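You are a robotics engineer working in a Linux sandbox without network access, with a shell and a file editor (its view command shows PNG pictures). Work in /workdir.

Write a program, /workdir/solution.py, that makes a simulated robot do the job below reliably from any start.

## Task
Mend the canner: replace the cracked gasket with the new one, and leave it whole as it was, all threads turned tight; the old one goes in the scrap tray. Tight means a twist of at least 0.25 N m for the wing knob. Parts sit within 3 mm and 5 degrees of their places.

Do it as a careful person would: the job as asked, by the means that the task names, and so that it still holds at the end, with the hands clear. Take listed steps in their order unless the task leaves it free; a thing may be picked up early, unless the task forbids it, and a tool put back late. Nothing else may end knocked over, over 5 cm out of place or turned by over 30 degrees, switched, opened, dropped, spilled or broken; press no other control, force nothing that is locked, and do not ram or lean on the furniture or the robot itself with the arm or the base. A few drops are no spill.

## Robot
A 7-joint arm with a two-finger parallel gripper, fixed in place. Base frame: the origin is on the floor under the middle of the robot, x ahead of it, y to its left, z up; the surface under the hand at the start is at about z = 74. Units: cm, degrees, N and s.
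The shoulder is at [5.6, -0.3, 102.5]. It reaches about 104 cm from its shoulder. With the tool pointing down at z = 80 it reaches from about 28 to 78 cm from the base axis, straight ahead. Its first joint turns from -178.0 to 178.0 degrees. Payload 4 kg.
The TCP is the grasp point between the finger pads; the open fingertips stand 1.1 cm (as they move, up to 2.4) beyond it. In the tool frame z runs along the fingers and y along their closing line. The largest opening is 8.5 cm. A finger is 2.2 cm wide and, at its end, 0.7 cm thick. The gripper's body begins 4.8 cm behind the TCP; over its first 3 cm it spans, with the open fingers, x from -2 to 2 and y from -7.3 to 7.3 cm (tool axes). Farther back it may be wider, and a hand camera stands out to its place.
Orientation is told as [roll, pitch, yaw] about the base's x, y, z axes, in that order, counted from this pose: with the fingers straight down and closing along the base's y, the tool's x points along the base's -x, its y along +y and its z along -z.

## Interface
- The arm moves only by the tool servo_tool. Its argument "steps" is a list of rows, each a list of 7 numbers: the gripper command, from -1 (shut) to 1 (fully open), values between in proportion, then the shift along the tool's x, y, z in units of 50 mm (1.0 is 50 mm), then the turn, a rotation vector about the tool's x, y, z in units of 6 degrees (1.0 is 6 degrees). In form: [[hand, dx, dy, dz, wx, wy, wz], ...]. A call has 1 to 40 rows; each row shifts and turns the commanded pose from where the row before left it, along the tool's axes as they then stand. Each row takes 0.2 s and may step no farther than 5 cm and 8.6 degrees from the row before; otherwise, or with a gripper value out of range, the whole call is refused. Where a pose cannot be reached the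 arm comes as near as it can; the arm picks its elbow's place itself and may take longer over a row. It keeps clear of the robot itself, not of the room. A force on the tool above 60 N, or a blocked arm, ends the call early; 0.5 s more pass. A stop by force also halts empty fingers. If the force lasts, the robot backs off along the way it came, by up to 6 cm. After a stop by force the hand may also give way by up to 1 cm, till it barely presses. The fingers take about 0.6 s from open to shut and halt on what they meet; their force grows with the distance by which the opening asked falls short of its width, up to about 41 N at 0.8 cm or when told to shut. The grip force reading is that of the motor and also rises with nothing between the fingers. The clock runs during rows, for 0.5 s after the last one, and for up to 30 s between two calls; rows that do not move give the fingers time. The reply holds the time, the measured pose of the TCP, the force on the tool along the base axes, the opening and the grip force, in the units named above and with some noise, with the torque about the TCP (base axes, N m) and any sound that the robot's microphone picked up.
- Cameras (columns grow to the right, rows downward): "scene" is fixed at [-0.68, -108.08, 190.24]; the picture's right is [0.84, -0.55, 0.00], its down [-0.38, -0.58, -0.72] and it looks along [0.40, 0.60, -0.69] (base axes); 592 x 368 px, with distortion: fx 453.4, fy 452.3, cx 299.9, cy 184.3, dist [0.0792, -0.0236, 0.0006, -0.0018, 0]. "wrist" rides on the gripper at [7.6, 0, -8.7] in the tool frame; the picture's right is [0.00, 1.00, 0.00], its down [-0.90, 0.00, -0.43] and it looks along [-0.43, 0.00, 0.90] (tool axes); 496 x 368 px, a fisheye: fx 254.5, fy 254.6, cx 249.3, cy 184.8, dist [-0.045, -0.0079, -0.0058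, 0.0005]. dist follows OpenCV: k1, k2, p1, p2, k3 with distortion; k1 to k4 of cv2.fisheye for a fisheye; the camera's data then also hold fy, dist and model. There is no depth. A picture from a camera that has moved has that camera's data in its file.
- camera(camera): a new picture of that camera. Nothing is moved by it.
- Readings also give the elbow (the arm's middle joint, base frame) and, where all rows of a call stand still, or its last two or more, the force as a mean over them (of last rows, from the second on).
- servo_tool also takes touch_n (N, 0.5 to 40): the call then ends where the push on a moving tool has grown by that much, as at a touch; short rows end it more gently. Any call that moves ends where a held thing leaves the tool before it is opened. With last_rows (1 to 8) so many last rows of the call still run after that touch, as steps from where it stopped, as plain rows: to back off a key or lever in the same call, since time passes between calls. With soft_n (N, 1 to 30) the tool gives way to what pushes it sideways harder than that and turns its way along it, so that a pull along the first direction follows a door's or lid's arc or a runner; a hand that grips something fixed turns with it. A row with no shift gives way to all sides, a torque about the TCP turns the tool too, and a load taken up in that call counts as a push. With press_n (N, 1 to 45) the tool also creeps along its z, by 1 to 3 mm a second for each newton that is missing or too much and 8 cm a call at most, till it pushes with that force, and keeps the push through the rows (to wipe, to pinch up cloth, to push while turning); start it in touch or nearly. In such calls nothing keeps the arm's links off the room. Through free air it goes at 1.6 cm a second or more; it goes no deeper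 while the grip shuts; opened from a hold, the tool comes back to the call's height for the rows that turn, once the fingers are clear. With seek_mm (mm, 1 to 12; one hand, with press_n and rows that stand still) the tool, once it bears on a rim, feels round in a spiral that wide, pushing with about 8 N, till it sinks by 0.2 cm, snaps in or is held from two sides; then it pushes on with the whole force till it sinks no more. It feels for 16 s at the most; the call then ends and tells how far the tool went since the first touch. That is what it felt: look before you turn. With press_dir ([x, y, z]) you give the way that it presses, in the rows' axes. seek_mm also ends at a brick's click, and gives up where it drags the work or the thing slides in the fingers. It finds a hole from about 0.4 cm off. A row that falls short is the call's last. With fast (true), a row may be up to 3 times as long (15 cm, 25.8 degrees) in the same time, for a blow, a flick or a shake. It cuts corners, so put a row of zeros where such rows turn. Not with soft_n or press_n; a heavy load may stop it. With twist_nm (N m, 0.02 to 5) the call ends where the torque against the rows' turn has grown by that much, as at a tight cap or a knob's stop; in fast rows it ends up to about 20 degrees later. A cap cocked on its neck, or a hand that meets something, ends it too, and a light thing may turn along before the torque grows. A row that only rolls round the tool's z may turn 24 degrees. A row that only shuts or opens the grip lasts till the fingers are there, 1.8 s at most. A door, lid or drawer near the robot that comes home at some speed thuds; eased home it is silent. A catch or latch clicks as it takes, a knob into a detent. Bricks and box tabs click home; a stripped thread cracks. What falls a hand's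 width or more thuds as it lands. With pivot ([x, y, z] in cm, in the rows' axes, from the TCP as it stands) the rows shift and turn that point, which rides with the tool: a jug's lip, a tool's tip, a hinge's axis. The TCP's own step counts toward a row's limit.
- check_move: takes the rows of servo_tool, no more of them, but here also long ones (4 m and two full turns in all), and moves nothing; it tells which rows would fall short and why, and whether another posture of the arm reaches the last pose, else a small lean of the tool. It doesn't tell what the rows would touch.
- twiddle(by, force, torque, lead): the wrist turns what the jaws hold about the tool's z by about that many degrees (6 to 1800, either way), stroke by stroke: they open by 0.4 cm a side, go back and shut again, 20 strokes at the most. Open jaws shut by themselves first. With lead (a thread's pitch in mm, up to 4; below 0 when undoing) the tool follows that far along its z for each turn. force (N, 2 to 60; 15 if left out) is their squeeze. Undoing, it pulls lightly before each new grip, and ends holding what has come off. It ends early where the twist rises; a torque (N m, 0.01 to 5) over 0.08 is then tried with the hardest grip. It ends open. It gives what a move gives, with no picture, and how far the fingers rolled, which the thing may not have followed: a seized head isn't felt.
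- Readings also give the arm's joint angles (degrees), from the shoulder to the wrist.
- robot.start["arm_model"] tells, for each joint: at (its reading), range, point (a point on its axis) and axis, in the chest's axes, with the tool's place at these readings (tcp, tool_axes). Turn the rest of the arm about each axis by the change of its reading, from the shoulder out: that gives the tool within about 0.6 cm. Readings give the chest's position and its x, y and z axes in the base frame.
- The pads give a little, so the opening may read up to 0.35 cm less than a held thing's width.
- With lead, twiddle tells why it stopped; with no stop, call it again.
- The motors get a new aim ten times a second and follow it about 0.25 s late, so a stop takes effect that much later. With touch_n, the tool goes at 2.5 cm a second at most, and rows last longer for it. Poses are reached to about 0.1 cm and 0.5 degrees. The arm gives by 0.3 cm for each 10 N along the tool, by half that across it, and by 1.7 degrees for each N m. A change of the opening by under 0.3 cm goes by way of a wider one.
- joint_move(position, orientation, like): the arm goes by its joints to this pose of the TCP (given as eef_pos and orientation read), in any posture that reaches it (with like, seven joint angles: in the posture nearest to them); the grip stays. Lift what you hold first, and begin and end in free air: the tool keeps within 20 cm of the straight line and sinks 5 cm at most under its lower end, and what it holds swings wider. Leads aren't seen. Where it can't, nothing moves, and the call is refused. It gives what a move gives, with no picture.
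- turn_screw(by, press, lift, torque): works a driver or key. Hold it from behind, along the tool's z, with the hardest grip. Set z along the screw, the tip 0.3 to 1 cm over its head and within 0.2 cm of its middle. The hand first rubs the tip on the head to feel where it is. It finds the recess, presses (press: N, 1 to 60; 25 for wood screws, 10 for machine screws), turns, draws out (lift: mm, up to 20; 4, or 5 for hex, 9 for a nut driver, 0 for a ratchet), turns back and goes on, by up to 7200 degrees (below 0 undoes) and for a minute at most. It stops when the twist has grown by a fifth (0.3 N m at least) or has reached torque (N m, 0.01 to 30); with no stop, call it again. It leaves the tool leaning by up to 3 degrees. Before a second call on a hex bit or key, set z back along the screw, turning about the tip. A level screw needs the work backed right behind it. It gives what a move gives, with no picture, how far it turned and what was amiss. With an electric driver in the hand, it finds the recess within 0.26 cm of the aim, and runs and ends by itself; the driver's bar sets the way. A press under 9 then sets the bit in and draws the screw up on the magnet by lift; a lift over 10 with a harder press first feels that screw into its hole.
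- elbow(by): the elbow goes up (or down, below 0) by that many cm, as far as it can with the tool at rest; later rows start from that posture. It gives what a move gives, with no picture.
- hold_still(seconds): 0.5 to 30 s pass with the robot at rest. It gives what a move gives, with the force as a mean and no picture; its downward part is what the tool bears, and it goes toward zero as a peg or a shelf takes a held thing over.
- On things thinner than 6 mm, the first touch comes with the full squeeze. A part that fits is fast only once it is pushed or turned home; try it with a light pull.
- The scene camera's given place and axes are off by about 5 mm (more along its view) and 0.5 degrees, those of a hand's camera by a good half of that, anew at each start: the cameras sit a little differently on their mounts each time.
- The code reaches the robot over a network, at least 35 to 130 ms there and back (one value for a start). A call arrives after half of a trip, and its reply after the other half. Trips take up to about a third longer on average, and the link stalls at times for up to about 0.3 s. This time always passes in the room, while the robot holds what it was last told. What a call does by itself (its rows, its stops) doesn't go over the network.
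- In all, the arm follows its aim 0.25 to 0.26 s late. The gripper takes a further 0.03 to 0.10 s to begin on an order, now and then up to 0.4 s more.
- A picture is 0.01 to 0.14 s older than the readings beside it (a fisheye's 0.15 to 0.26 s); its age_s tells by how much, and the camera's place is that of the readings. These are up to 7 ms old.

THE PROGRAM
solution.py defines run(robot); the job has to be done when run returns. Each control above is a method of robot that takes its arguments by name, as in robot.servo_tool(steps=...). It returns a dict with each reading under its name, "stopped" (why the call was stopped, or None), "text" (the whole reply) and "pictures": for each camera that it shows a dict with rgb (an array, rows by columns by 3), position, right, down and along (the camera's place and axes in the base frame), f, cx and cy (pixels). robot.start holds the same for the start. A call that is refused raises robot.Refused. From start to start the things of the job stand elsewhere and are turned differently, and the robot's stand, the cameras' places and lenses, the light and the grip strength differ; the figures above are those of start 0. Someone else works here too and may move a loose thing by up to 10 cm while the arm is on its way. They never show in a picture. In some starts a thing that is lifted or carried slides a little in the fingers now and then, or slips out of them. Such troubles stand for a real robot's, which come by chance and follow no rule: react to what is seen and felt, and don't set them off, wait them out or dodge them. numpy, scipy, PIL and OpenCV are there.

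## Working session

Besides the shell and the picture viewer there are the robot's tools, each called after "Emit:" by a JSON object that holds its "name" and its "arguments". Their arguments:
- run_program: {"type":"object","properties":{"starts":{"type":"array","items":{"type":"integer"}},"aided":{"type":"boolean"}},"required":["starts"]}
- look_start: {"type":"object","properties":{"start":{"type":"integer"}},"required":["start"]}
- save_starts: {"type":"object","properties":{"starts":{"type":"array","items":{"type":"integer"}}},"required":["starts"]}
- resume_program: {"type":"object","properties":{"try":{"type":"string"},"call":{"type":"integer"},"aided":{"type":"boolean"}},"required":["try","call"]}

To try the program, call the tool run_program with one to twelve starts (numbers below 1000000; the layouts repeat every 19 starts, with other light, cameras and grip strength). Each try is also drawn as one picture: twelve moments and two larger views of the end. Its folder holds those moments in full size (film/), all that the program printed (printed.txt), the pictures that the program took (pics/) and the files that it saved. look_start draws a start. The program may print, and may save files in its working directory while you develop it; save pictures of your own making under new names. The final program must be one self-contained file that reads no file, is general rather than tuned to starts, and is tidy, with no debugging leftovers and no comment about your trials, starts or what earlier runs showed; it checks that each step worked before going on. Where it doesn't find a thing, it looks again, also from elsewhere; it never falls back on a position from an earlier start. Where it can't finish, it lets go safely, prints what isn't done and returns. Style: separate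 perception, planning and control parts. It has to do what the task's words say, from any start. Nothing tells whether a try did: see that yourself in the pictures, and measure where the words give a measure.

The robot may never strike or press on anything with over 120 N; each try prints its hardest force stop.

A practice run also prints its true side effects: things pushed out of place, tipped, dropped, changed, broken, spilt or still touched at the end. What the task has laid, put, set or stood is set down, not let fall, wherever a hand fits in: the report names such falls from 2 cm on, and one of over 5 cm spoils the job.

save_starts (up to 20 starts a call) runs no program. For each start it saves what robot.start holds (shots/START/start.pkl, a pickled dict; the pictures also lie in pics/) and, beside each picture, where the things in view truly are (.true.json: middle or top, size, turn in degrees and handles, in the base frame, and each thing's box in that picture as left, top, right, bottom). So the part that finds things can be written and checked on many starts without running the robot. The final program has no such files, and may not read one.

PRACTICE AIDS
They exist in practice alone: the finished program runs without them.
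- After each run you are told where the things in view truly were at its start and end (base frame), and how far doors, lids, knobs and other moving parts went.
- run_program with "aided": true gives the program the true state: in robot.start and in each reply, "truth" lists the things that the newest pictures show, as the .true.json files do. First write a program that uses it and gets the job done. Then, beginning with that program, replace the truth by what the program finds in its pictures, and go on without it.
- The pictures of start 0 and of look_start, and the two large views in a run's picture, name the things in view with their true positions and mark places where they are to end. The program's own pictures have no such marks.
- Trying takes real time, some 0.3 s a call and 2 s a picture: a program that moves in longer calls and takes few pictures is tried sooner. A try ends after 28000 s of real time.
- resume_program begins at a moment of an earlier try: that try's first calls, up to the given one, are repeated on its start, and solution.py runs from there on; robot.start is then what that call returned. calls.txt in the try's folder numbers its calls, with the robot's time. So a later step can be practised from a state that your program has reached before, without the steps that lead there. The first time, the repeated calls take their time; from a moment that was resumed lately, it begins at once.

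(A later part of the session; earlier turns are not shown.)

```bash
cd /workdir && ls runs/ | tail -5; cut -c1-260 runs/017_start0/log.txt
```

```text
016_start5
017_start0
017_start1
017_start2
017_start4
STEP draw the canner within reach at call 0 t=0.0
> draw_canner_near
  > survey
    #1 se1 t=0.8 p=[24.09,-28.91,112.79] o=[0.0,0.0,0.0] F=[0.0,-0.5,-0.1] mF=[-0.15,-0.26,-0.06] T=[0.03,0.01,0.01] w=8.54 g=0.2 NEW {'mean force', "joints allow a turn about the tool's z of"}
    #2 se26 t=6.5 p=[45.93,-31.96,119.92] o=[-0.3,25.1,179.9] F=[0.4,0.2,1.0] mF=[0.08,-0.09,-0.01] T=[0.05,0.0,0.0] w=8.54 g=0.0 
    #3 v1  NEW {'taken'}
       TRUE pot(73.7,-4.3,74.0,-66) gask(41.5,3.2,74.0,-163) lid(73.7,-4.3,88.7,-66) knob(85.9,1.2,89.6,-66) knob(62.8,3.5,89.6,-66) knob(72.4,-17.7,89.6,-66) old(73.7,-4.3,87.5,-66)
    #4 se9 t=9.0 p=[45.98,-10.97,119.85] o=[0.0,25.1,179.9] F=[0.7,-0.2,0.1] mF=[-0.2,0.06,0.25] T=[0.02,-0.01,0.02] w=8.54 g=0.0 
    #5 v2  
       TRUE pot(73.7,-4.3,74.0,-66) gask(41.5,3.2,74.0,-163) lid(73.7,-4.3,88.7,-66) knob(85.9,1.2,89.6,-66) knob(62.8,3.5,89.6,-66) knob(72.4,-17.7,89.6,-66) old(73.7,-4.3,87.5,-66)
    #6 se9 t=11.4 p=[45.86,10.05,120.11] o=[-0.1,25.1,179.9] F=[0.3,-0.6,-0.6] mF=[0.1,0.25,0.2] T=[-0.01,0.0,0.0] w=8.54 g=0.1 
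    #7 v3  
       TRUE pot(73.7,-4.3,74.0,-66) gask(41.5,3.2,74.0,-163) lid(73.7,-4.3,88.7,-66) knob(85.9,1.2,89.6,-66) knob(62.8,3.5,89.6,-66) knob(72.4,-17.7,89.6,-66) old(73.7,-4.3,87.5,-66)
    #8 se9 t=13.9 p=[46.02,30.92,119.98] o=[-0.1,25.1,179.9] F=[-0.1,0.2,0.9] mF=[0.21,0.23,0.04] T=[0.0,-0.02,-0.02] w=8.54 g=0.0 
    #9 v4  
       TRUE pot(73.7,-4.3,74.0,-66) gask(41.5,3.2,74.0,-163) lid(73.7,-4.3,88.7,-66) knob(85.9,1.2,89.6,-66) knob(62.8,3.5,89.6,-66) knob(72.4,-17.7,89.6,-66) old(73.7,-4.3,87.5,-66)
    = search [v1 v2 v3 v4] 88.70 [55.,0.,74.,0.,0.,0.] 75 array(72,) -> [[73.,-4.2,88.7,-70.,0.,0.] 0.52] (0.6s)
    = search [v1 v2 v3 v4] 74.00 [55.,0.,74.,0.,0.,0.] 75 array(72,) -> [[77.8,66.,74.,-100.,0.,0.] 0.29] (0.6s)
    = fit_outline [v1 v2 v3 v4] Outline [73.,-4.2,88.7,-70.,0.,0.] [1 1 0 4 0 0] [0.90 0.60 0.40 0.25] -> Fit([73.72,-4.01,88.7,-68.22,0.,0.] sup=0.46) 
    = search [v1 v2 v3 v4] 74.00 [55.,0.,74.,0.,0.,0.] 75 [0] -> [[41.8,3.6,74.,0.,0.,0.] 0.88] 
    = search [v1 v2 v3 v4] 87.50 [55.,0.,74.,0.,0.,0.] 75 [0] -> [[45.4,2.4,87.5,0.,0.,0.] 0.11] 
    = fit_outline [v1 v2 v3 v4] Outline [41.8,3.6,74.,0.,0.,0.] [1 1 0 0 0 0] -> Fit([42.03,3.59,74.,0.,0.,0.] sup=0.93) 
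    = search [v1 v2 v3 v4] 74.00 [55.,0.,74.,0.,0.,0.] 75 [0,6,12,18,24,30,36,42,48,54,60,66,72,78,84] -> [[43.6,-47.4,74.,0.,0.,0.] 0.92] 
    = fit_outline [v1 v2 v3 v4] Outline [43.6,-47.4,74.,0.,0.,0.] [1 1 0 4 0 0] [1.20 0.70 0.40] -> Fit([43.31,-47.67,74.,0.39,0.,0.] sup=0.71) 
  > locate_canner
    > locate lid [-90 90]
      #10 se22 t=20.8 p=[73.4,-3.85,103.82] o=[6.6,0.1,-93.5] F=[0.0,-0.5,0.1] mF=[0.12,0.1,-0.04] T=[0.0,0.04,0.01] w=8.54 g=0.0 
      #11 v5  
         TRUE pot(73.7,-4.3,74.0,-66) gask(41.5,3.2,74.0,-163) lid(73.7,-4.3,88.7,-66) knob(85.9,1.2,89.6,-66) knob(62.8,3.5,89.6,-66) knob(72.4,-17.7,89.6,-66) old(73.7,-4.3,87.5,-66)
      #12 se11 t=24.7 p=[73.63,-3.97,104.01] o=[-6.7,0.1,86.5] F=[0.2,0.4,0.1] mF=[0.15,0.12,-0.01] T=[0.05,-0.04,0.04] w=8.54 g=0.1 
      #13 v6  
         TRUE pot(73.7,-4.3,74.0,-66) gask(41.5,3.2,74.0,-163) lid(73.7,-4.3,88.7,-66) knob(85.9,1.2,89.6,-66) knob(62.8,3.5,89.6,-66) knob(72.4,-17.7,89.6,-66) old(73.7,-4.3,87.5,-66)
      = search [v5 v6] 88.70 [73.72,-4.01,88.7,-68.22,0.,0.] 2 array(72,) -> [[73.72,-4.01,88.7,-68.22,0.,0.] 0.63] 
      = search [v5 v6] 74.00 [73.72,-4.01,88.7,-68.22,0.,0.] 2 array(72,) -> [[74.92,-2.41,74.,56.78,0.,0.] 0.18] 
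      = fit_outline [v5 v6] Outline [73.72,-4.01,88.7,-68.22,0.,0.] [1 1 0 4 0 0] [0.90 0.60 0.40 0.25] -> Fit([73.99,-4.03,88.7,-66.19,0.,0.] sup=0.37) 
    < locate [73.99,-4.03,88.7,-66.19,0.,0.]
  < locate_canner [73.99,-4.03,87.5,-66.19,0.,0.]
  = plan_work_place -> [40.,31.,87.5,-66.19,0.,0.] (1.2s)
  > slide_canner [40.,31.,87.5,-66.19,0.,0.] tolerance=0.90
    > take lid [73.99,-4.03,95.75,113.81,0.,0.]
      > close_in [73.99,-4.03,95.75,113.81,0.,0.] 5.00
        #14 se11 t=29.2 p=[73.93,-3.79,100.33] o=[-3.5,1.7,113.9] F=[0.3,0.1,0.2] mF=[-0.21,0.32,0.06] T=[-0.02,0.03,-0.01] w=5.06 g=0.0 
        #15 se9 touch_n=6 t=31.7 p=[73.93,-3.98,95.87] o=[-0.6,0.1,114.0] F=[0.4,0.4,0.0] T=[-0.01,-0.04,0.01] w=5.02 g=0.0 
        #16 se1 t=32.5 p=[74.02,-4.02,95.75] o=[-0.6,0.1,113.7] F=[-0.3,-0.4,0.1] T=[0.0,-0.05,0.0] w=5.02 g=0.1 
      < close_in True
      #17 se1 t=34.2 p=[73.76,-4.18,95.84] o=[-0.2,0.0,113.7] F=[-7.0,-1.7,1.3] mF=[-5.52,-0.75,1.08] T=[-0.02,0.14,0.19] w=2.2 g=40.7 
    < take True
    > drag [[73.99,-4.03,95.75,113.81,0.,0.],
[65.,21.49,95.75,113.81,0.,0.],
[40.,31.,95.75,113.81,0.,0.]]
      #18 se2 t=35.1 p=[73.78,-4.18,95.84] o=[-0.1,0.0,113.8] F=[-6.2,0.1,-1.1] T=[-0.09,0.29,0.2] w=2.2 g=41.1 
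      #19 se40 touch_n=25 t=50.8 p=[55.5,24.93,95.87] o=[-0.1,0.4,113.6] F=[8.0,-3.4,-5.0] T=[0.03,-0.17,-0.03] w=2.2 g=40.7 
      #20 se17 touch_n=25 t=58.0 p=[40.13,31.03,95.88] o=[-0.1,0.5,113.7] F=[4.6,-1.9,-3.8] T=[-0.23,0.17,0.14] w=2.2 g=40.5 
      #21 se1 t=58.7 p=[40.13,31.03,95.88] o=[-0.1,0.5,113.7] F=[6.3,-2.0,-4.6] T=[-0.17,0.03,0.06] w=2.2 g=40.8 
      #22 se1 t=59.5 p=[40.13,31.03,95.88] o=[0.0,0.5,113.7] F=[7.0,-1.6,-5.5] T=[-0.07,-0.11,-0.21] w=2.2 g=40.9 
      #23 se1 t=60.2 p=[40.13,31.03,95.88] o=[0.0,0.4,113.8] F=[4.7,-3.4,2.8] T=[-0.09,-0.04,-0.05] w=2.2 g=40.2 
      > let_go 5.00
        #24 se6 t=62.8 p=[39.64,31.15,100.14] o=[0.2,0.0,114.3] F=[-0.1,1.0,0.0] T=[-0.05,-0.02,0.03] w=5.04 g=0.0 
    > locate_canner
      > locate lid [-90 90]
        #25 se10 t=65.4 p=[39.46,31.42,104.09] o=[0.2,0.0,132.6] F=[0.3,0.0,0.2] mF=[0.06,0.06,0.49] T=[-0.01,0.01,-0.01] w=8.52 g=0.1 
        #26 v7  
           TRUE pot(40.3,30.8,74.0,-66) gask(41.5,3.2,74.0,-163) lid(40.2,30.8,88.7,-66) knob(52.6,36.2,89.6,-66) knob(29.5,38.7,89.6,-66) knob(38.9,17.5,89.6,-66) old(40.3,30.8,87.5,-66)
        #27 se11 t=69.0 p=[39.62,31.41,104.0] o=[-0.1,0.2,-47.2] F=[-0.2,1.3,-1.0] mF=[-0.18,-0.31,0.28] T=[-0.01,0.0,0.0] w=8.52 g=0.0 
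        #28 v8  
           TRUE pot(40.3,30.8,74.0,-66) gask(41.5,3.2,74.0,-163) lid(40.2,30.8,88.7,-66) knob(52.6,36.2,89.6,-66) knob(29.5,38.7,89.6,-66) knob(38.9,17.5,89.6,-66) old(40.3,30.8,87.5,-66)
        = search [v7 v8] 88.70 [39.64,31.15,88.7,-65.7,0.,0.] 2 array(72,) -> [[40.04,31.15,88.7,-65.7,0.,0.] 0.59] 
        = search [v7 v8] 74.00 [39.64,31.15,88.7,-65.7,0.,0.] 2 array(72,) -> [[41.24,30.35,74.,-210.7,0.,0.] 0.20] 
        = fit_outline [v7 v8] Outline [40.04,31.15,88.7,-65.7,0.,0.] [1 1 0 4 0 0] [0.90 0.60 0.40 0.25] -> Fit([40.41,31.16,88.7,-66.51,0.,0.] sup=0.37) 
      < locate [40.41,31.16,88.7,-66.51,0.,0.]
    < locate_canner [40.41,31.16,87.5,-66.51,0.,0.]
  < slide_canner True
  #29 se15 t=73.1 p=[40.23,31.42,102.32] o=[-0.3,-0.1,-107.7] F=[-0.4,0.2,-0.7] mF=[-0.58,0.17,-0.21] T=[0.02,0.0,-0.02] w=8.52 g=0.1 
  #30 v9  
     TRUE pot(40.3,30.8,74.0,-66) gask(41.5,3.2,74.0,-163) lid(40.2,30.8,88.7,-66) knob(52.6,36.2,89.6,-66) knob(29.5,38.7,89.6,-66) knob(38.9,17.5,89.6,-66) old(40.3,30.8,87.5,-66)
  #31 se9 t=75.6 p=[40.34,31.54,109.72] o=[-0.1,-0.3,-167.9] F=[-0.2,-0.1,1.3] mF=[0.12,-0.15,-0.39] T=[0.0,0.01,0.02] w=8.52 g=0.2 
  #32 v10  
     TRUE pot(40.3,30.8,74.0,-66) gask(41.5,3.2,74.0,-163) lid(40.2,30.8,88.7,-66) knob(52.6,36.2,89.6,-66) knob(29.5,38.7,89.6,-66) knob(38.9,17.5,89.6,-66) old(40.3,30.8,87.5,-66)
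  = fit_outline [v7 v8 v9 v10] Outline [40.41,31.16,88.7,-66.51,0.,0.] [1 1 0 4 0 0] [0.90 0.70 0.50 0.30 0.20 0.20] -> Fit([40.26,30.91,88.7,-66.5,0.,0.] sup=0.82) 
MOUNT [-0.01  0.27 -0.65 -0.11  0.19  0.08] gains [0.96 1.   1.06]
STEP take the knobs off at call 32 t=75.6
> take_knobs_off
  > survey
    #33 se1 t=76.6 p=[40.35,31.53,109.7] o=[0.0,-0.4,-167.8] F=[0.6,-0.4,-0.3] mF=[0.24,0.28,0.3] T=[-0.01,0.03,0.01] w=8.52 g=0.0 
    #34 se7 t=78.5 p=[45.86,31.59,120.25] o=[0.0,25.0,-179.7] F=[0.3,1.0,0.7] mF=[0.22,-0.16,0.17] T=[0.02,0.0,0.01] w=8.52 g=0.1 
    #35 v11  
       TRUE pot(40.3,30.8,74.0,-66) gask(41.5,3.2,74.0,-163) lid(40.2,30.8,88.7,-66) knob(52.6,36.2,89.6,-66) knob(29.5,38.7,89.6,-66) knob(38.9,17.5,89.6,-66) old(40.3,30.8,87.5,-66)
    #36 se9 t=81.0 p=[45.8,9.91,120.09] o=[0.0,25.0,-179.7] F=[0.1,0.7,-0.6] mF=[-0.1,-0.07,0.02] T=[0.02,0.0,0.01] w=8.52 g=0.2 
    #37 v12  
       TRUE pot(40.3,30.8,74.0,-66) gask(41.5,3.2,74.0,-163) lid(40.2,30.8,88.7,-66) knob(52.6,36.2,89.6,-66) knob(29.5,38.7,89.6,-66) knob(38.9,17.5,89.6,-66) old(40.3,30.8,87.5,-66)
    #38 se9 t=83.4 p=[46.13,-10.75,119.88] o=[0.0,24.9,-179.7] F=[0.1,0.5,0.1] mF=[0.13,-0.37,-0.33] T=[0.01,-0.02,0.03] w=8.52 g=0.1 
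    #39 v13  
       TRUE pot(40.3,30.8,74.0,-66) gask(41.5,3.2,74.0,-163) lid(40.2,30.8,88.7,-66) knob(52.6,36.2,89.6,-66) knob(29.5,38.7,89.6,-66) knob(38.9,17.5,89.6,-66) old(40.3,30.8,87.5,-66)
    #40 se9 t=85.8 p=[45.86,-31.93,120.14] o=[0.0,24.9,-179.7] F=[0.7,-1.1,-0.2] mF=[0.13,-0.05,0.21] T=[0.0,-0.01,-0.02] w=8.52 g=0.1 
    #41 v14  
       TRUE pot(40.3,30.8,74.0,-66) gask(41.5,3.2,74.0,-163) lid(40.2,30.8,88.7,-66) knob(52.6,36.2,89.6,-66) knob(29.5,38.7,89.6,-66) knob(38.9,17.5,89.6,-66) old(40.3,30.8,87.5,-66)
    = search [v11 v12 v13 v14] 88.70 [40.41,31.16,88.7,-66.51,0.,0.] 2 array(72,) -> [[40.01,30.36,88.7,53.49,0.,0.] 0.29] 
    = search [v11 v12 v13 v14] 74.00 [40.41,31.16,88.7,-66.51,0.,0.] 2 array(72,) -> [[41.61,32.76,74.,-156.51,0.,0.] 0.07] 
    = search [v11 v12 v13 v14] 88.70 [40.41,31.16,88.7,-66.51,0.,0.] 14 array(72,) -> [[40.01,30.36,88.7,53.49,0.,0.] 0.29] 
    = search [v11 v12 v13 v14] 74.00 [40.41,31.16,88.7,-66.51,0.,0.] 14 array(72,) -> [[47.61,20.36,74.,-116.51,0.,0.] 0.16] 
    = search [v11 v12 v13 v14] 88.70 [55.,0.,74.,0.,0.,0.] 75 array(72,) -> [[95.2,24.6,88.7,-105.,0.,0.] 0.29] (0.6s)
    = search [v11 v12 v13 v14] 74.00 [55.,0.,74.,0.,0.,0.] 75 array(72,) -> [[107.2,26.4,74.,135.,0.,0.] 0.31] (0.6s)
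    = search [v11 v12 v13 v14] 74.00 [42.03,3.59,74.,0.,0.,0.] 2 [0] -> [[41.63,3.19,74.,0.,0.,0.] 1.00] 
    = search [v11 v12 v13 v14] 87.50 [42.03,3.59,74.,0.,0.,0.] 2 [0] -> [[41.63,2.39,87.5,0.,0.,0.] 0.06] 
    = fit_outline [v11 v12 v13 v14] Outline [41.63,3.19,74.,0.,0.,0.] [1 1 0 0 0 0] -> Fit([41.6,3.41,74.,0.,0.,0.] sup=0.98) 
    = search [v11 v12 v13 v14] 74.00 [43.31,-47.67,74.,0.39,0.,0.] 2 [0,6,12,18,24,30,36,42,48,54,60,66,72,78,84] -> [[42.91,-48.07,74.,0.,0.,0.] 0.98] 
    = fit_outline [v11 v12 v13 v14] Outline [42.91,-48.07,74.,0.,0.,0.] [1 1 0 4 0 0] [1.20 0.70 0.40] -> Fit([42.94,-48.11,74.,0.53,0.,0.] sup=0.82) 
    #42 se1 t=89.0 p=[45.86,-31.93,120.15] o=[0.0,24.9,-179.7] F=[-0.2,0.3,-1.0] mF=[0.07,-0.01,-0.05] T=[0.0,0.03,0.0] w=8.52 g=0.0 
    #43 se6 t=90.8 p=[41.97,-23.9,119.89] o=[0.0,25.0,-179.7] F=[0.3,0.4,-0.3] mF=[-0.33,0.33,0.25] T=[-0.05,0.02,0.02] w=8.52 g=0.1 
    #44 v15  
       TRUE pot(40.3,30.8,74.0,-66) gask(41.5,3.2,74.0,-163) lid(40.2,30.8,88.7,-66) knob(52.6,36.2,89.6,-66) knob(29.5,38.7,89.6,-66) knob(38.9,17.5,89.6,-66) old(40.3,30.8,87.5,-66)
    #45 se9 t=93.2 p=[42.03,-3.0,120.11] o=[0.0,25.0,-179.7] F=[-0.6,-0.2,-0.1] mF=[-0.14,0.12,0.42] T=[-0.01,-0.02,0.0] w=8.52 g=0.1 
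    #46 v16  
       TRUE pot(40.3,30.8,74.0,-66) gask(41.5,3.2,74.0,-163) lid(40.2,30.8,88.7,-66) knob(52.6,36.2,89.6,-66) knob(29.5,38.7,89.6,-66) knob(38.9,17.5,89.6,-66) old(40.3,30.8,87.5,-66)
    #47 se9 t=95.6 p=[42.16,18.64,119.95] o=[0.0,24.9,-179.7] F=[0.6,0.9,0.5] mF=[0.02,0.35,-0.08] T=[0.0,0.0,0.02] w=8.52 g=0.1 
    #48 v17  
       TRUE pot(40.3,30.8,74.0,-66) gask(41.5,3.2,74.0,-163) lid(40.2,30.8,88.7,-66) knob(52.6,36.2,89.6,-66) knob(29.5,38.7,89.6,-66) knob(38.9,17.5,89.6,-66) old(40.3,30.8,87.5,-66)
    #49 se9 t=98.0 p=[42.03,39.37,119.89] o=[0.0,24.9,-179.7] F=[0.0,-1.0,1.4] mF=[0.0,0.02,0.11] T=[-0.02,0.01,0.02] w=8.52 g=0.0 
    #50 v18  
       TRUE pot(40.3,30.8,74.0,-66) gask(41.5,3.2,74.0,-163) lid(40.2,30.8,88.7,-66) knob(52.6,36.2,89.6,-66) knob(29.5,38.7,89.6,-66) knob(38.9,17.5,89.6,-66) old(40.3,30.8,87.5,-66)
    = search [v15 v16 v17 v18] 88.70 [40.41,31.16,88.7,-66.51,0.,0.] 2 array(72,) -> [[40.01,30.76,88.7,-186.51,0.,0.] 0.34] 
    = search [v15 v16 v17 v18] 74.00 [40.41,31.16,88.7,-66.51,0.,0.] 2 array(72,) -> [[40.81,31.96,74.,-106.51,0.,0.] 0.11] 
    = search [v15 v16 v17 v18] 88.70 [40.41,31.16,88.7,-66.51,0.,0.] 14 array(72,) -> [[40.01,30.76,88.7,-186.51,0.,0.] 0.34] 
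    = search [v15 v16 v17 v18] 74.00 [40.41,31.16,88.7,-66.51,0.,0.] 14 array(72,) -> [[44.41,22.76,74.,-156.51,0.,0.] 0.17] 
    = search [v15 v16 v17 v18] 88.70 [55.,0.,74.,0.,0.,0.] 75 array(72,) -> [[40.,30.6,88.7,55.,0.,0.] 0.34] (0.6s)
    = search [v15 v16 v17 v18] 74.00 [55.,0.,74.,0.,0.,0.] 75 array(72,) -> [[107.2,32.4,74.,-105.,0.,0.] 0.30] (0.6s)
    = search [v15 v16 v17 v18] 74.00 [42.03,3.59,74.,0.,0.,0.] 2 [0] -> [[41.63,3.59,74.,0.,0.,0.] 0.98] 
    = search [v15 v16 v17 v18] 87.50 [42.03,3.59,74.,0.,0.,0.] 2 [0] -> [[43.63,4.39,87.5,0.,0.,0.] 0.09] 
    = fit_outline [v15 v16 v17 v18] Outline [41.63,3.59,74.,0.,0.,0.] [1 1 0 0 0 0] -> Fit([41.59,3.41,74.,0.,0.,0.] sup=0.97) 
    = search [v15 v16 v17 v18] 74.00 [43.31,-47.67,74.,0.39,0.,0.] 2 [0,6,12,18,24,30,36,42,48,54,60,66,72,78,84] -> [[42.51,-48.07,74.,0.,0.,0.] 0.98] 
    = fit_outline [v15 v16 v17 v18] Outline [42.51,-48.07,74.,0.,0.,0.] [1 1 0 4 0 0] [1.20 0.70 0.40] -> Fit([42.92,-48.2,74.,0.5,0.,0.] sup=0.80) 
    #51 se1 t=101.3 p=[42.02,39.36,119.9] o=[0.0,24.9,-179.7] F=[0.7,0.0,-0.8] mF=[-0.04,0.03,-0.13] T=[0.01,-0.01,-0.01] w=8.52 g=0.0 
    #52 se8 t=103.4 p=[49.95,24.13,119.88] o=[0.0,25.0,-179.7] F=[0.0,-0.1,0.3] mF=[0.14,-0.27,0.15] T=[0.0,-0.04,0.01] w=8.52 g=0.1 
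    #53 v19  
       TRUE pot(40.3,30.8,74.0,-66) gask(41.5,3.2,74.0,-163) lid(40.2,30.8,88.7,-66) knob(52.6,36.2,89.6,-66) knob(29.5,38.7,89.6,-66) knob(38.9,17.5,89.6,-66) old(40.3,30.8,87.5,-66)
    #54 se9 t=105.8 p=[49.99,3.37,120.06] o=[0.0,25.0,-179.7] F=[-0.2,-0.2,0.6] mF=[0.1,-0.49,-0.2] T=[0.0,-0.05,0.0] w=8.52 g=0.0 
    #55 v20  
       TRUE pot(40.3,30.8,74.0,-66) gask(41.5,3.2,74.0,-163) lid(40.2,30.8,88.7,-66) knob(52.6,36.2,89.6,-66) knob(29.5,38.7,89.6,-66) knob(38.9,17.5,89.6,-66) old(40.3,30.8,87.5,-66)
    #56 se9 t=108.2 p=[50.28,-17.7,120.03] o=[0.0,24.9,-179.7] F=[0.2,0.9,-0.3] mF=[0.11,-0.29,0.09] T=[-0.01,0.0,-0.01] w=8.52 g=0.1 
    #57 v21  
       TRUE pot(40.3,30.8,74.0,-66) gask(41.5,3.2,74.0,-163) lid(40.2,30.8,88.7,-66) knob(52.6,36.2,89.6,-66) knob(29.5,38.7,89.6,-66) knob(38.9,17.5,89.6,-66) old(40.3,30.8,87.5,-66)
    #58 se9 t=110.7 p=[50.2,-38.67,119.95] o=[0.0,24.9,-179.7] F=[0.7,-0.6,-0.5] mF=[-0.03,-0.5,0.05] T=[0.0,0.01,0.02] w=8.52 g=0.1 
    #59 v22  
       TRUE pot(40.3,30.8,74.0,-66) gask(41.5,3.2,74.0,-163) lid(40.2,30.8,88.7,-66) knob(52.6,36.2,89.6,-66) knob(29.5,38.7,89.6,-66) knob(38.9,17.5,89.6,-66) old(40.3,30.8,87.5,-66)
    = search [v19 v20 v21 v22] 88.70 [40.41,31.16,88.7,-66.51,0.,0.] 2 array(72,) -> [[40.01,30.76,88.7,53.49,0.,0.] 0.20] 
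    = search [v19 v20 v21 v22] 74.00 [40.41,31.16,88.7,-66.51,0.,0.] 2 array(72,) -> [[40.41,32.76,74.,-171.51,0.,0.] 0.07] 
    = search [v19 v20 v21 v22] 88.70 [40.41,31.16,88.7,-66.51,0.,0.] 14 array(72,) -> [[42.81,40.76,88.7,-66.51,0.,0.] 0.26] 
    = search [v19 v20 v21 v22] 74.00 [40.41,31.16,88.7,-66.51,0.,0.] 14 array(72,) -> [[38.81,37.16,74.,-166.51,0.,0.] 0.15] 
    = search [v19 v20 v21 v22] 88.70 [55.,0.,74.,0.,0.,0.] 75 array(72,) -> [[95.8,21.6,88.7,-75.,0.,0.] 0.30] (0.6s)
    = search [v19 v20 v21 v22] 74.00 [55.,0.,74.,0.,0.,0.] 75 array(72,) -> [[68.8,65.4,74.,100.,0.,0.] 0.34] (0.6s)
    = search [v19 v20 v21 v22] 74.00 [42.03,3.59,74.,0.,0.,0.] 2 [0] -> [[41.63,3.19,74.,0.,0.,0.] 0.97] 
    = search [v19 v20 v21 v22] 87.50 [42.03,3.59,74.,0.,0.,0.] 2 [0] -> [[42.03,5.19,87.5,0.,0.,0.] 0.05] 
    = fit_outline [v19 v20 v21 v22] Outline [41.63,3.19,74.,0.,0.,0.] [1 1 0 0 0 0] -> Fit([41.6,3.44,74.,0.,0.,0.] sup=0.99) 
    = search [v19 v20 v21 v22] 74.00 [43.31,-47.67,74.,0.39,0.,0.] 2 [0,6,12,18,24,30,36,42,48,54,60,66,72,78,84] -> [[42.91,-47.67,74.,0.,0.,0.] 0.93] 
    = fit_outline [v19 v20 v21 v22] Outline [42.91,-47.67,74.,0.,0.,0.] [1 1 0 4 0 0] [1.20 0.70 0.40] -> Fit([42.93,-48.15,74.,0.68,0.,0.] sup=0.75) 
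  ! survey: Trouble the things of the job can't all be found
! take_knobs_off: Trouble the things of the job can't all be found
> withdraw
  > let_go 8.50
    #60 se6 t=114.9 p=[50.08,-38.58,124.45] o=[0.0,24.9,-179.7] F=[0.3,0.1,0.0] T=[0.0,-0.01,-0.02] w=8.52 g=0.0 
  #61 se1 t=115.7 p=[50.07,-38.57,124.49] o=[0.0,24.9,-179.7] F=[-1.1,-0.2,0.1] mF=[-0.22,0.14,-0.28] T=[-0.05,0.0,0.0] w=8.52 g=0.0 
END left ['take the knobs off', 'set the lid aside', 'put the old gasket in the scrap tray', 'lay the new gasket on the pot', 'put the lid back on', 'screw the knobs back on', 'tighten the knobs', 'slide the canner back to its place'] t 115.7 calls 61 pics 22
```

View /workdir/runs/017_start0/film.png

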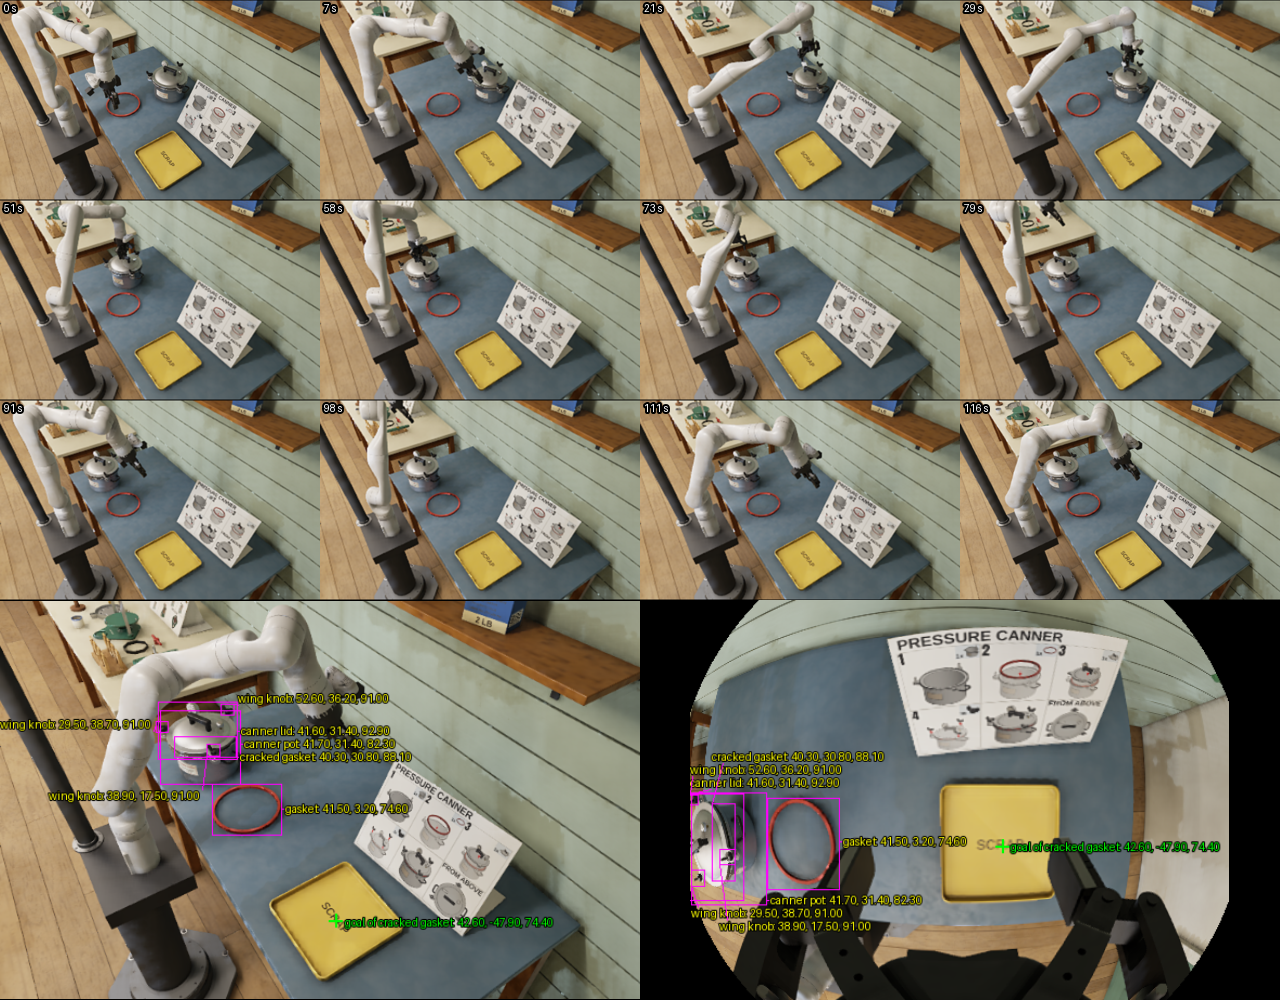

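```bash
cd /workdir && for s in 1 2 4; do echo "== $s"; ls -la --time-style=full-iso runs/017_start$s | head -12; ls -lat --time-style=full-iso runs/017_start$s | head -8; done; for s in 1 2; do echo "== $s"; wc -l runs/017_start$s/log.txt; tail -n 25 runs/017_start$s/log.txt | cut -c1-260; cat runs/017_start$s/printed.txt | tail; done; ps aux | head -30
```

```text
== 1
total 14160
drwxr-xr-x  4 agent agent   4096 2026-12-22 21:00:37.137930670 +0000 .
drwxr-xr-x 32 agent agent   4096 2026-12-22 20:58:36.197935837 +0000 ..
drwxr-xr-x  2 agent agent   4096 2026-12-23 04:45:15.720739668 +0000 .link
-rw-r--r--  1 agent agent  21154 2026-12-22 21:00:50.782415955 +0000 log.txt
drwxr-xr-x  2 agent agent   4096 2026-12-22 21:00:37.132083698 +0000 pics
-rw-r--r--  1 agent agent      0 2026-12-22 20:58:35.709862950 +0000 printed.txt
-rw-r--r--  1 agent agent  77977 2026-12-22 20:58:35.054879706 +0000 solution.py
-rw-r--r--  1 agent agent 550646 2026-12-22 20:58:40.882525246 +0000 v1.pkl
-rw-r--r--  1 agent agent 550440 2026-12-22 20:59:28.200598430 +0000 v10.pkl
-rw-r--r--  1 agent agent 550442 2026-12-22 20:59:41.847669090 +0000 v11.pkl
-rw-r--r--  1 agent agent 550442 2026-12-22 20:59:44.846228922 +0000 v12.pkl
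total 14160
drwxr-xr-x  2 agent agent   4096 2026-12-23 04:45:15.720739668 +0000 .link
-rw-r--r--  1 agent agent  21154 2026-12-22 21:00:50.782415955 +0000 log.txt
-rw-r--r--  1 agent agent 550783 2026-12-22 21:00:37.142183421 +0000 v26.pkl
drwxr-xr-x  4 agent agent   4096 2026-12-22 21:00:37.137930670 +0000 .
drwxr-xr-x  2 agent agent   4096 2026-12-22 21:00:37.132083698 +0000 pics
-rw-r--r--  1 agent agent 550569 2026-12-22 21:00:35.518489373 +0000 v25.pkl
-rw-r--r--  1 agent agent 550439 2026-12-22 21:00:33.074309237 +0000 v24.pkl
== 2
total 10912
drwxr-xr-x  4 agent agent   4096 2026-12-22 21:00:32.933930850 +0000 .
drwxr-xr-x 32 agent agent   4096 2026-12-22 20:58:36.197935837 +0000 ..
drwxr-xr-x  2 agent agent   4096 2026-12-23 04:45:16.760739624 +0000 .link
-rw-r--r--  1 agent agent  15744 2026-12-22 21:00:47.496333952 +0000 log.txt
drwxr-xr-x  2 agent agent   4096 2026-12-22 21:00:32.927236924 +0000 pics
-rw-r--r--  1 agent agent    260 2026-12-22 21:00:46.679122602 +0000 printed.txt
-rw-r--r--  1 agent agent  77977 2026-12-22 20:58:36.205385952 +0000 solution.py
-rw-r--r--  1 agent agent 545004 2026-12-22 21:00:11.413808407 +0000 state45.pkl
-rw-r--r--  1 agent agent 550568 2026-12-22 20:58:42.032291860 +0000 v1.pkl
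-rw-r--r--  1 agent agent 550561 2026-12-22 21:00:03.839136730 +0000 v10.pkl
-rw-r--r--  1 agent agent 550564 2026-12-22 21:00:08.600205264 +0000 v11.pkl
total 10912
drwxr-xr-x  2 agent agent   4096 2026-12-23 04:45:16.760739624 +0000 .link
-rw-r--r--  1 agent agent  15744 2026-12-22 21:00:47.496333952 +0000 log.txt
-rw-r--r--  1 agent agent    260 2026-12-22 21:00:46.679122602 +0000 printed.txt
-rw-r--r--  1 agent agent 550778 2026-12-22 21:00:32.937114636 +0000 v19.pkl
drwxr-xr-x  4 agent agent   4096 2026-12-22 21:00:32.933930850 +0000 .
drwxr-xr-x  2 agent agent   4096 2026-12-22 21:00:32.927236924 +0000 pics
-rw-r--r--  1 agent agent 550569 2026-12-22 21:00:29.304898179 +0000 v18.pkl
== 4
total 38520
drwxr-xr-x  4 agent agent    4096 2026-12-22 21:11:10.485903613 +0000 .
drwxr-xr-x 32 agent agent    4096 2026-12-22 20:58:36.197935837 +0000 ..
-rw-r--r--  1 agent agent    6756 1970-01-01 00:00:00.000000000 +0000 calls.txt
drwxr-xr-x  2 agent agent    4096 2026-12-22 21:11:08.117903714 +0000 film
-rw-r--r--  1 agent agent 1673217 1970-01-01 00:00:00.000000000 +0000 film.png
-rw-r--r--  1 agent agent   63850 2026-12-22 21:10:34.561905148 +0000 log.txt
drwxr-xr-x  2 agent agent    4096 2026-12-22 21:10:32.895689675 +0000 pics
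-rw-r--r--  1 agent agent     220 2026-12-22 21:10:33.313905201 +0000 printed.txt
-rw-r--r--  1 agent agent   77977 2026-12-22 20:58:35.495035963 +0000 solution.py
-rw-r--r--  1 agent agent  545278 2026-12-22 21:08:43.654339957 +0000 state222.pkl
-rw-r--r--  1 agent agent  545293 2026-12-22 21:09:28.661683397 +0000 state253.pkl
total 38520
drwxr-xr-x  4 agent agent    4096 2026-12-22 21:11:10.485903613 +0000 .
drwxr-xr-x  2 agent agent    4096 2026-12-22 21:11:08.117903714 +0000 film
-rw-r--r--  1 agent agent   63850 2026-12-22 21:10:34.561905148 +0000 log.txt
-rw-r--r--  1 agent agent     220 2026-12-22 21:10:33.313905201 +0000 printed.txt
-rw-r--r--  1 agent agent  550574 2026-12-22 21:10:32.918143416 +0000 v65.pkl
drwxr-xr-x  2 agent agent    4096 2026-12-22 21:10:32.895689675 +0000 pics
-rw-r--r--  1 agent agent  550568 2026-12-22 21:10:29.609415232 +0000 v64.pkl
== 1
220 runs/017_start1/log.txt
    #80 v26  
       TRUE pot(70.9,-10.2,74.0,-85) gask(41.1,3.5,74.0,-108) lid(71.0,-10.1,88.7,-85) knob(84.3,-9.0,89.6,-85) knob(63.2,0.8,89.6,-85) knob(65.3,-22.4,89.6,-85) old(70.9,-10.2,87.5,-85)
    = search [v23 v24 v25 v26] 88.70 [71.02,-10.06,88.7,-84.42,0.,0.] 2 array(72,) -> [[70.62,-10.06,88.7,-84.42,0.,0.] 0.42] 
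    = search [v23 v24 v25 v26] 74.00 [71.02,-10.06,88.7,-84.42,0.,0.] 2 array(72,) -> [[73.02,-10.06,74.,80.58,0.,0.] 0.03] 
    = fit_outline [v23 v24 v25 v26] Outline [70.62,-10.06,88.7,-84.42,0.,0.] [1 1 0 4 0 0] [0.90 0.60 0.40 0.25] -> Fit([71.16,-10.09,88.7,-84.63,0.,0.] sup=0.44) 
    = search [v23 v24 v25 v26] 74.00 [41.56,3.95,74.,0.,0.,0.] 2 [0] -> [[41.56,3.55,74.,0.,0.,0.] 0.98] 
    = search [v23 v24 v25 v26] 87.50 [41.56,3.95,74.,0.,0.,0.] 2 [0] -> [[41.96,4.75,87.5,0.,0.,0.] 0.08] 
    = fit_outline [v23 v24 v25 v26] Outline [41.56,3.55,74.,0.,0.,0.] [1 1 0 0 0 0] -> Fit([41.58,3.42,74.,0.,0.,0.] sup=0.95) 
    = search [v23 v24 v25 v26] 74.00 [41.59,-53.86,74.,3.37,0.,0.] 2 [0,6,12,18,24,30,36,42,48,54,60,66,72,78,84] -> [[41.59,-53.06,74.,6.,0.,0.] 0.54] 
    = fit_outline [v23 v24 v25 v26] Outline [41.59,-53.06,74.,6.,0.,0.] [1 1 0 4 0 0] [1.20 0.70 0.40] -> Fit([41.97,-54.3,74.,3.58,0.,0.] sup=0.89) 
  = plan_work_place -> [56.,25.,87.5,-124.63,0.,0.] (0.6s)
  > slide_canner [56.,25.,87.5,-124.63,0.,0.] tolerance=0.90
    > take lid [71.16,-10.09,95.75,275.37,0.,0.]
      > close_in [71.16,-10.09,95.75,275.37,0.,0.] 5.00
        #81 se23 t=167.9 p=[51.55,-12.76,109.29] o=[-0.3,21.4,-168.8] F=[1.4,0.2,-0.3] mF=[0.22,0.26,-0.25] T=[0.0,-0.01,0.0] w=5.04 g=0.1 
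        #82 se9 touch_n=6 t=170.4 p=[53.15,-12.41,105.03] o=[-0.3,21.4,-168.8] F=[1.1,0.5,0.5] T=[-0.02,0.03,0.04] w=5.04 g=0.1 
        #83 se29 t=176.8 p=[58.34,-24.3,99.08] o=[0.5,21.3,-165.5] F=[1.0,-0.1,0.3] T=[0.04,-0.01,0.01] w=5.04 g=0.1 
        #84 se28 t=182.9 p=[69.36,-32.1,100.18] o=[1.9,21.0,-162.0] F=[-0.2,0.7,-0.4] T=[-0.03,0.0,-0.01] w=5.04 g=0.1 
      < close_in True
      #85 se1 t=184.1 p=[69.34,-32.21,100.28] o=[1.9,21.0,-162.0] F=[-0.3,0.2,0.1] mF=[-0.06,-0.22,-0.06] T=[0.0,-0.01,-0.02] w=0.01 g=34.9 
      > let_go 5.00
        #86 se6 t=186.2 p=[67.75,-32.49,104.41] o=[1.9,21.0,-162.0] F=[0.3,0.1,-0.6] T=[0.05,-0.01,0.01] w=5.04 g=0.1 
    < take False
    > locate_canner
      > locate lid [-90 90]
== 2
170 runs/017_start2/log.txt
        = fit_outline [v17 v18] Outline [48.04,31.33,88.7,-93.44,0.,0.] [1 1 0 4 0 0] [0.90 0.60 0.40 0.25] -> Fit([48.05,31.35,88.7,-93.28,0.,0.] sup=0.82) 
      < locate [48.05,31.35,88.7,-93.28,0.,0.]
    < locate_canner [48.05,31.35,87.5,-93.28,0.,0.]
  < stud .
  = plan_knob_rest first knob [61.43,30.59,89.6,0.,0.,0.] -> [32.,51.,74.,315.,0.,0.] 
  > unscrew
    > _reach_round_knob middle=135
      #59 se35 t=115.2 p=[48.25,22.72,119.97] o=[3.4,-1.8,-58.1] F=[-0.6,-0.5,-0.1] T=[0.01,-0.02,0.0] w=6.41 g=0.2 
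      #60 v19  
         TRUE pot(48.0,31.4,74.0,-93) gask(40.8,4.2,74.0,-174) lid(48.1,31.5,88.7,-93) knob(61.4,30.6,89.6,-93) knob(42.0,43.3,89.6,-93) knob(40.7,20.1,89.6,-93) old(48.0,31.3,87.5,-93)
      = fit_knob [v19] [[61.13,30.29,89.6,0.,0.,0.] [61.13,30.29,89.6,10.,0.,0.] [61.13,30.29,89.6,20.,0.,0.] [61.13,30.29,89.6,30.,0.,0.] [61.13,30.29,89.6,40.,0.,0.] [61.13,30.29,89.6,50.,0.,0.]] [[0.2,0.,0.,0.,0.,0.],
[0.,0.2,0.,0.,0.,0.],
[0.,0.,0.,5.,0.,0.]] -> [[61.29,30.48,89.6,86.25,0.,0.] 0.68] 
      > close_in [61.29,30.48,92.35,86.25,0.,0.] 6.40
        #61 se13 t=116.5 p=[48.19,22.6,120.5] o=[3.4,-1.8,-58.0] F=[0.9,0.9,0.5] T=[-0.01,0.0,-0.01] w=6.41 g=0.0 
        #62 se9 touch_n=6 t=119.0 p=[48.37,22.54,116.03] o=[3.4,-1.8,-58.1] F=[0.2,-0.5,-0.3] T=[0.02,-0.02,0.01] w=6.41 g=0.2 
        #63 se40 t=127.7 p=[45.39,12.99,99.22] o=[3.5,-1.5,-61.3] F=[-0.3,-1.0,0.1] T=[-0.03,0.0,-0.02] w=6.41 g=0.0 
        #64 se35 t=135.3 p=[43.74,-3.35,94.11] o=[3.6,-1.3,-64.3] F=[0.4,0.1,-0.3] T=[0.01,-0.03,0.0] w=6.41 g=0.0 
      < close_in True
    #65 se26 t=140.3 p=[43.73,-3.28,94.05] o=[-3.4,-2.0,68.4] F=[-0.6,1.0,-0.1] T=[0.02,-0.03,-0.02] w=0.0 g=23.2 
  ! unscrew: Trouble the fingers have missed a knob
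! take_knobs_off: Trouble the fingers have missed a knob
> withdraw
  > let_go 2.50
    #66 se6 t=141.9 p=[43.44,-3.15,96.26] o=[-3.4,-1.9,67.9] F=[-0.3,0.1,-0.4] T=[0.03,0.0,0.0] w=2.45 g=0.1 
Stopped: the fingers have missed a knob. Not done: take the knobs off; set the lid aside; put the old gasket in the scrap tray; lay the new gasket on the pot; put the lid back on; screw the knobs back on; tighten the knobs; slide the canner back to its place.
USER       PID %CPU %MEM    VSZ   RSS TTY      STAT START   TIME COMMAND
root         1  0.2  0.3  65484 13448 ?        S<Ll Dec22   1:15 /process_api --firecracker-init --addr 0.0.0.0:2024 --max-ws-buffer-size 32768 --block-local-connections --log-vsock-port 5002 --control-vsock-port 5001 --listen-vsock-port 2024 --tcp-readiness-only --auth-required
root         2  0.0  0.0      0     0 ?        S    Dec22   0:00 [kthreadd]
root         3  0.0  0.0      0     0 ?        S    Dec22   0:00 [pool_workqueue_release]
root         4  0.0  0.0      0     0 ?        I<   Dec22   0:00 [kworker/R-rcu_gp]
root         5  0.0  0.0      0     0 ?        I<   Dec22   0:00 [kworker/R-sync_wq]
root         6  0.0  0.0      0     0 ?        I<   Dec22   0:00 [kworker/R-kvfree_rcu_reclaim]
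root         7  0.0  0.0      0     0 ?        I<   Dec22   0:00 [kworker/R-slub_flushwq]
root         8  0.0  0.0      0     0 ?        I<   Dec22   0:00 [kworker/R-netns]
root        10  0.0  0.0      0     0 ?        I<   Dec22   0:00 [kworker/0:0H-kblockd]
root        13  0.0  0.0      0     0 ?        I<   Dec22   0:00 [kworker/R-mm_percpu_wq]
root        14  0.0  0.0      0     0 ?        S    Dec22   0:00 [ksoftirqd/0]
root        15  0.0  0.0      0     0 ?        I    Dec22   0:01 [rcu_preempt]
root        16  0.0  0.0      0     0 ?        S    Dec22   0:00 [rcu_exp_par_gp_kthread_worker/0]
root        17  0.0  0.0      0     0 ?        S    Dec22   0:00 [rcu_exp_gp_kthread_worker]
root        18  0.0  0.0      0     0 ?        S    Dec22   0:00 [migration/0]
root        19  0.0  0.0      0     0 ?        I<   Dec22   0:00 [kworker/R-vmap_drain]
root        20  0.0  0.0      0     0 ?        I<   Dec22   0:00 [kworker/R-vmap_drain_helpers]
root        21  0.0  0.0      0     0 ?        S    Dec22   0:00 [cpuhp/0]
root        22  0.0  0.0      0     0 ?        S    Dec22   0:00 [cpuhp/1]
root        23  0.0  0.0      0     0 ?        S    Dec22   0:00 [migration/1]
root        24  0.0  0.0      0     0 ?        S    Dec22   0:00 [ksoftirqd/1]
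root        26  0.0  0.0      0     0 ?        I<   Dec22   0:00 [kworker/1:0H-kblockd]
root        27  0.0  0.0      0     0 ?        S    Dec22   0:00 [kdevtmpfs]
root        28  0.0  0.0      0     0 ?        I<   Dec22   0:00 [kworker/R-inet_frag_wq]
root        29  0.0  0.0      0     0 ?        I    Dec22   0:00 [rcu_tasks_kthread]
root        30  0.0  0.0      0     0 ?        I    Dec22   0:00 [rcu_tasks_rude_kthread]
root        31  0.0  0.0      0     0 ?        I<   Dec22   0:00 [kworker/R-cgroup_pidlist_destroy]
root        32  0.0  0.0      0     0 ?        S    Dec22   0:00 [kauditd]
root        33  0.0  0.0      0     0 ?        S<   Dec22   0:00 [pr/ttyS0]
```

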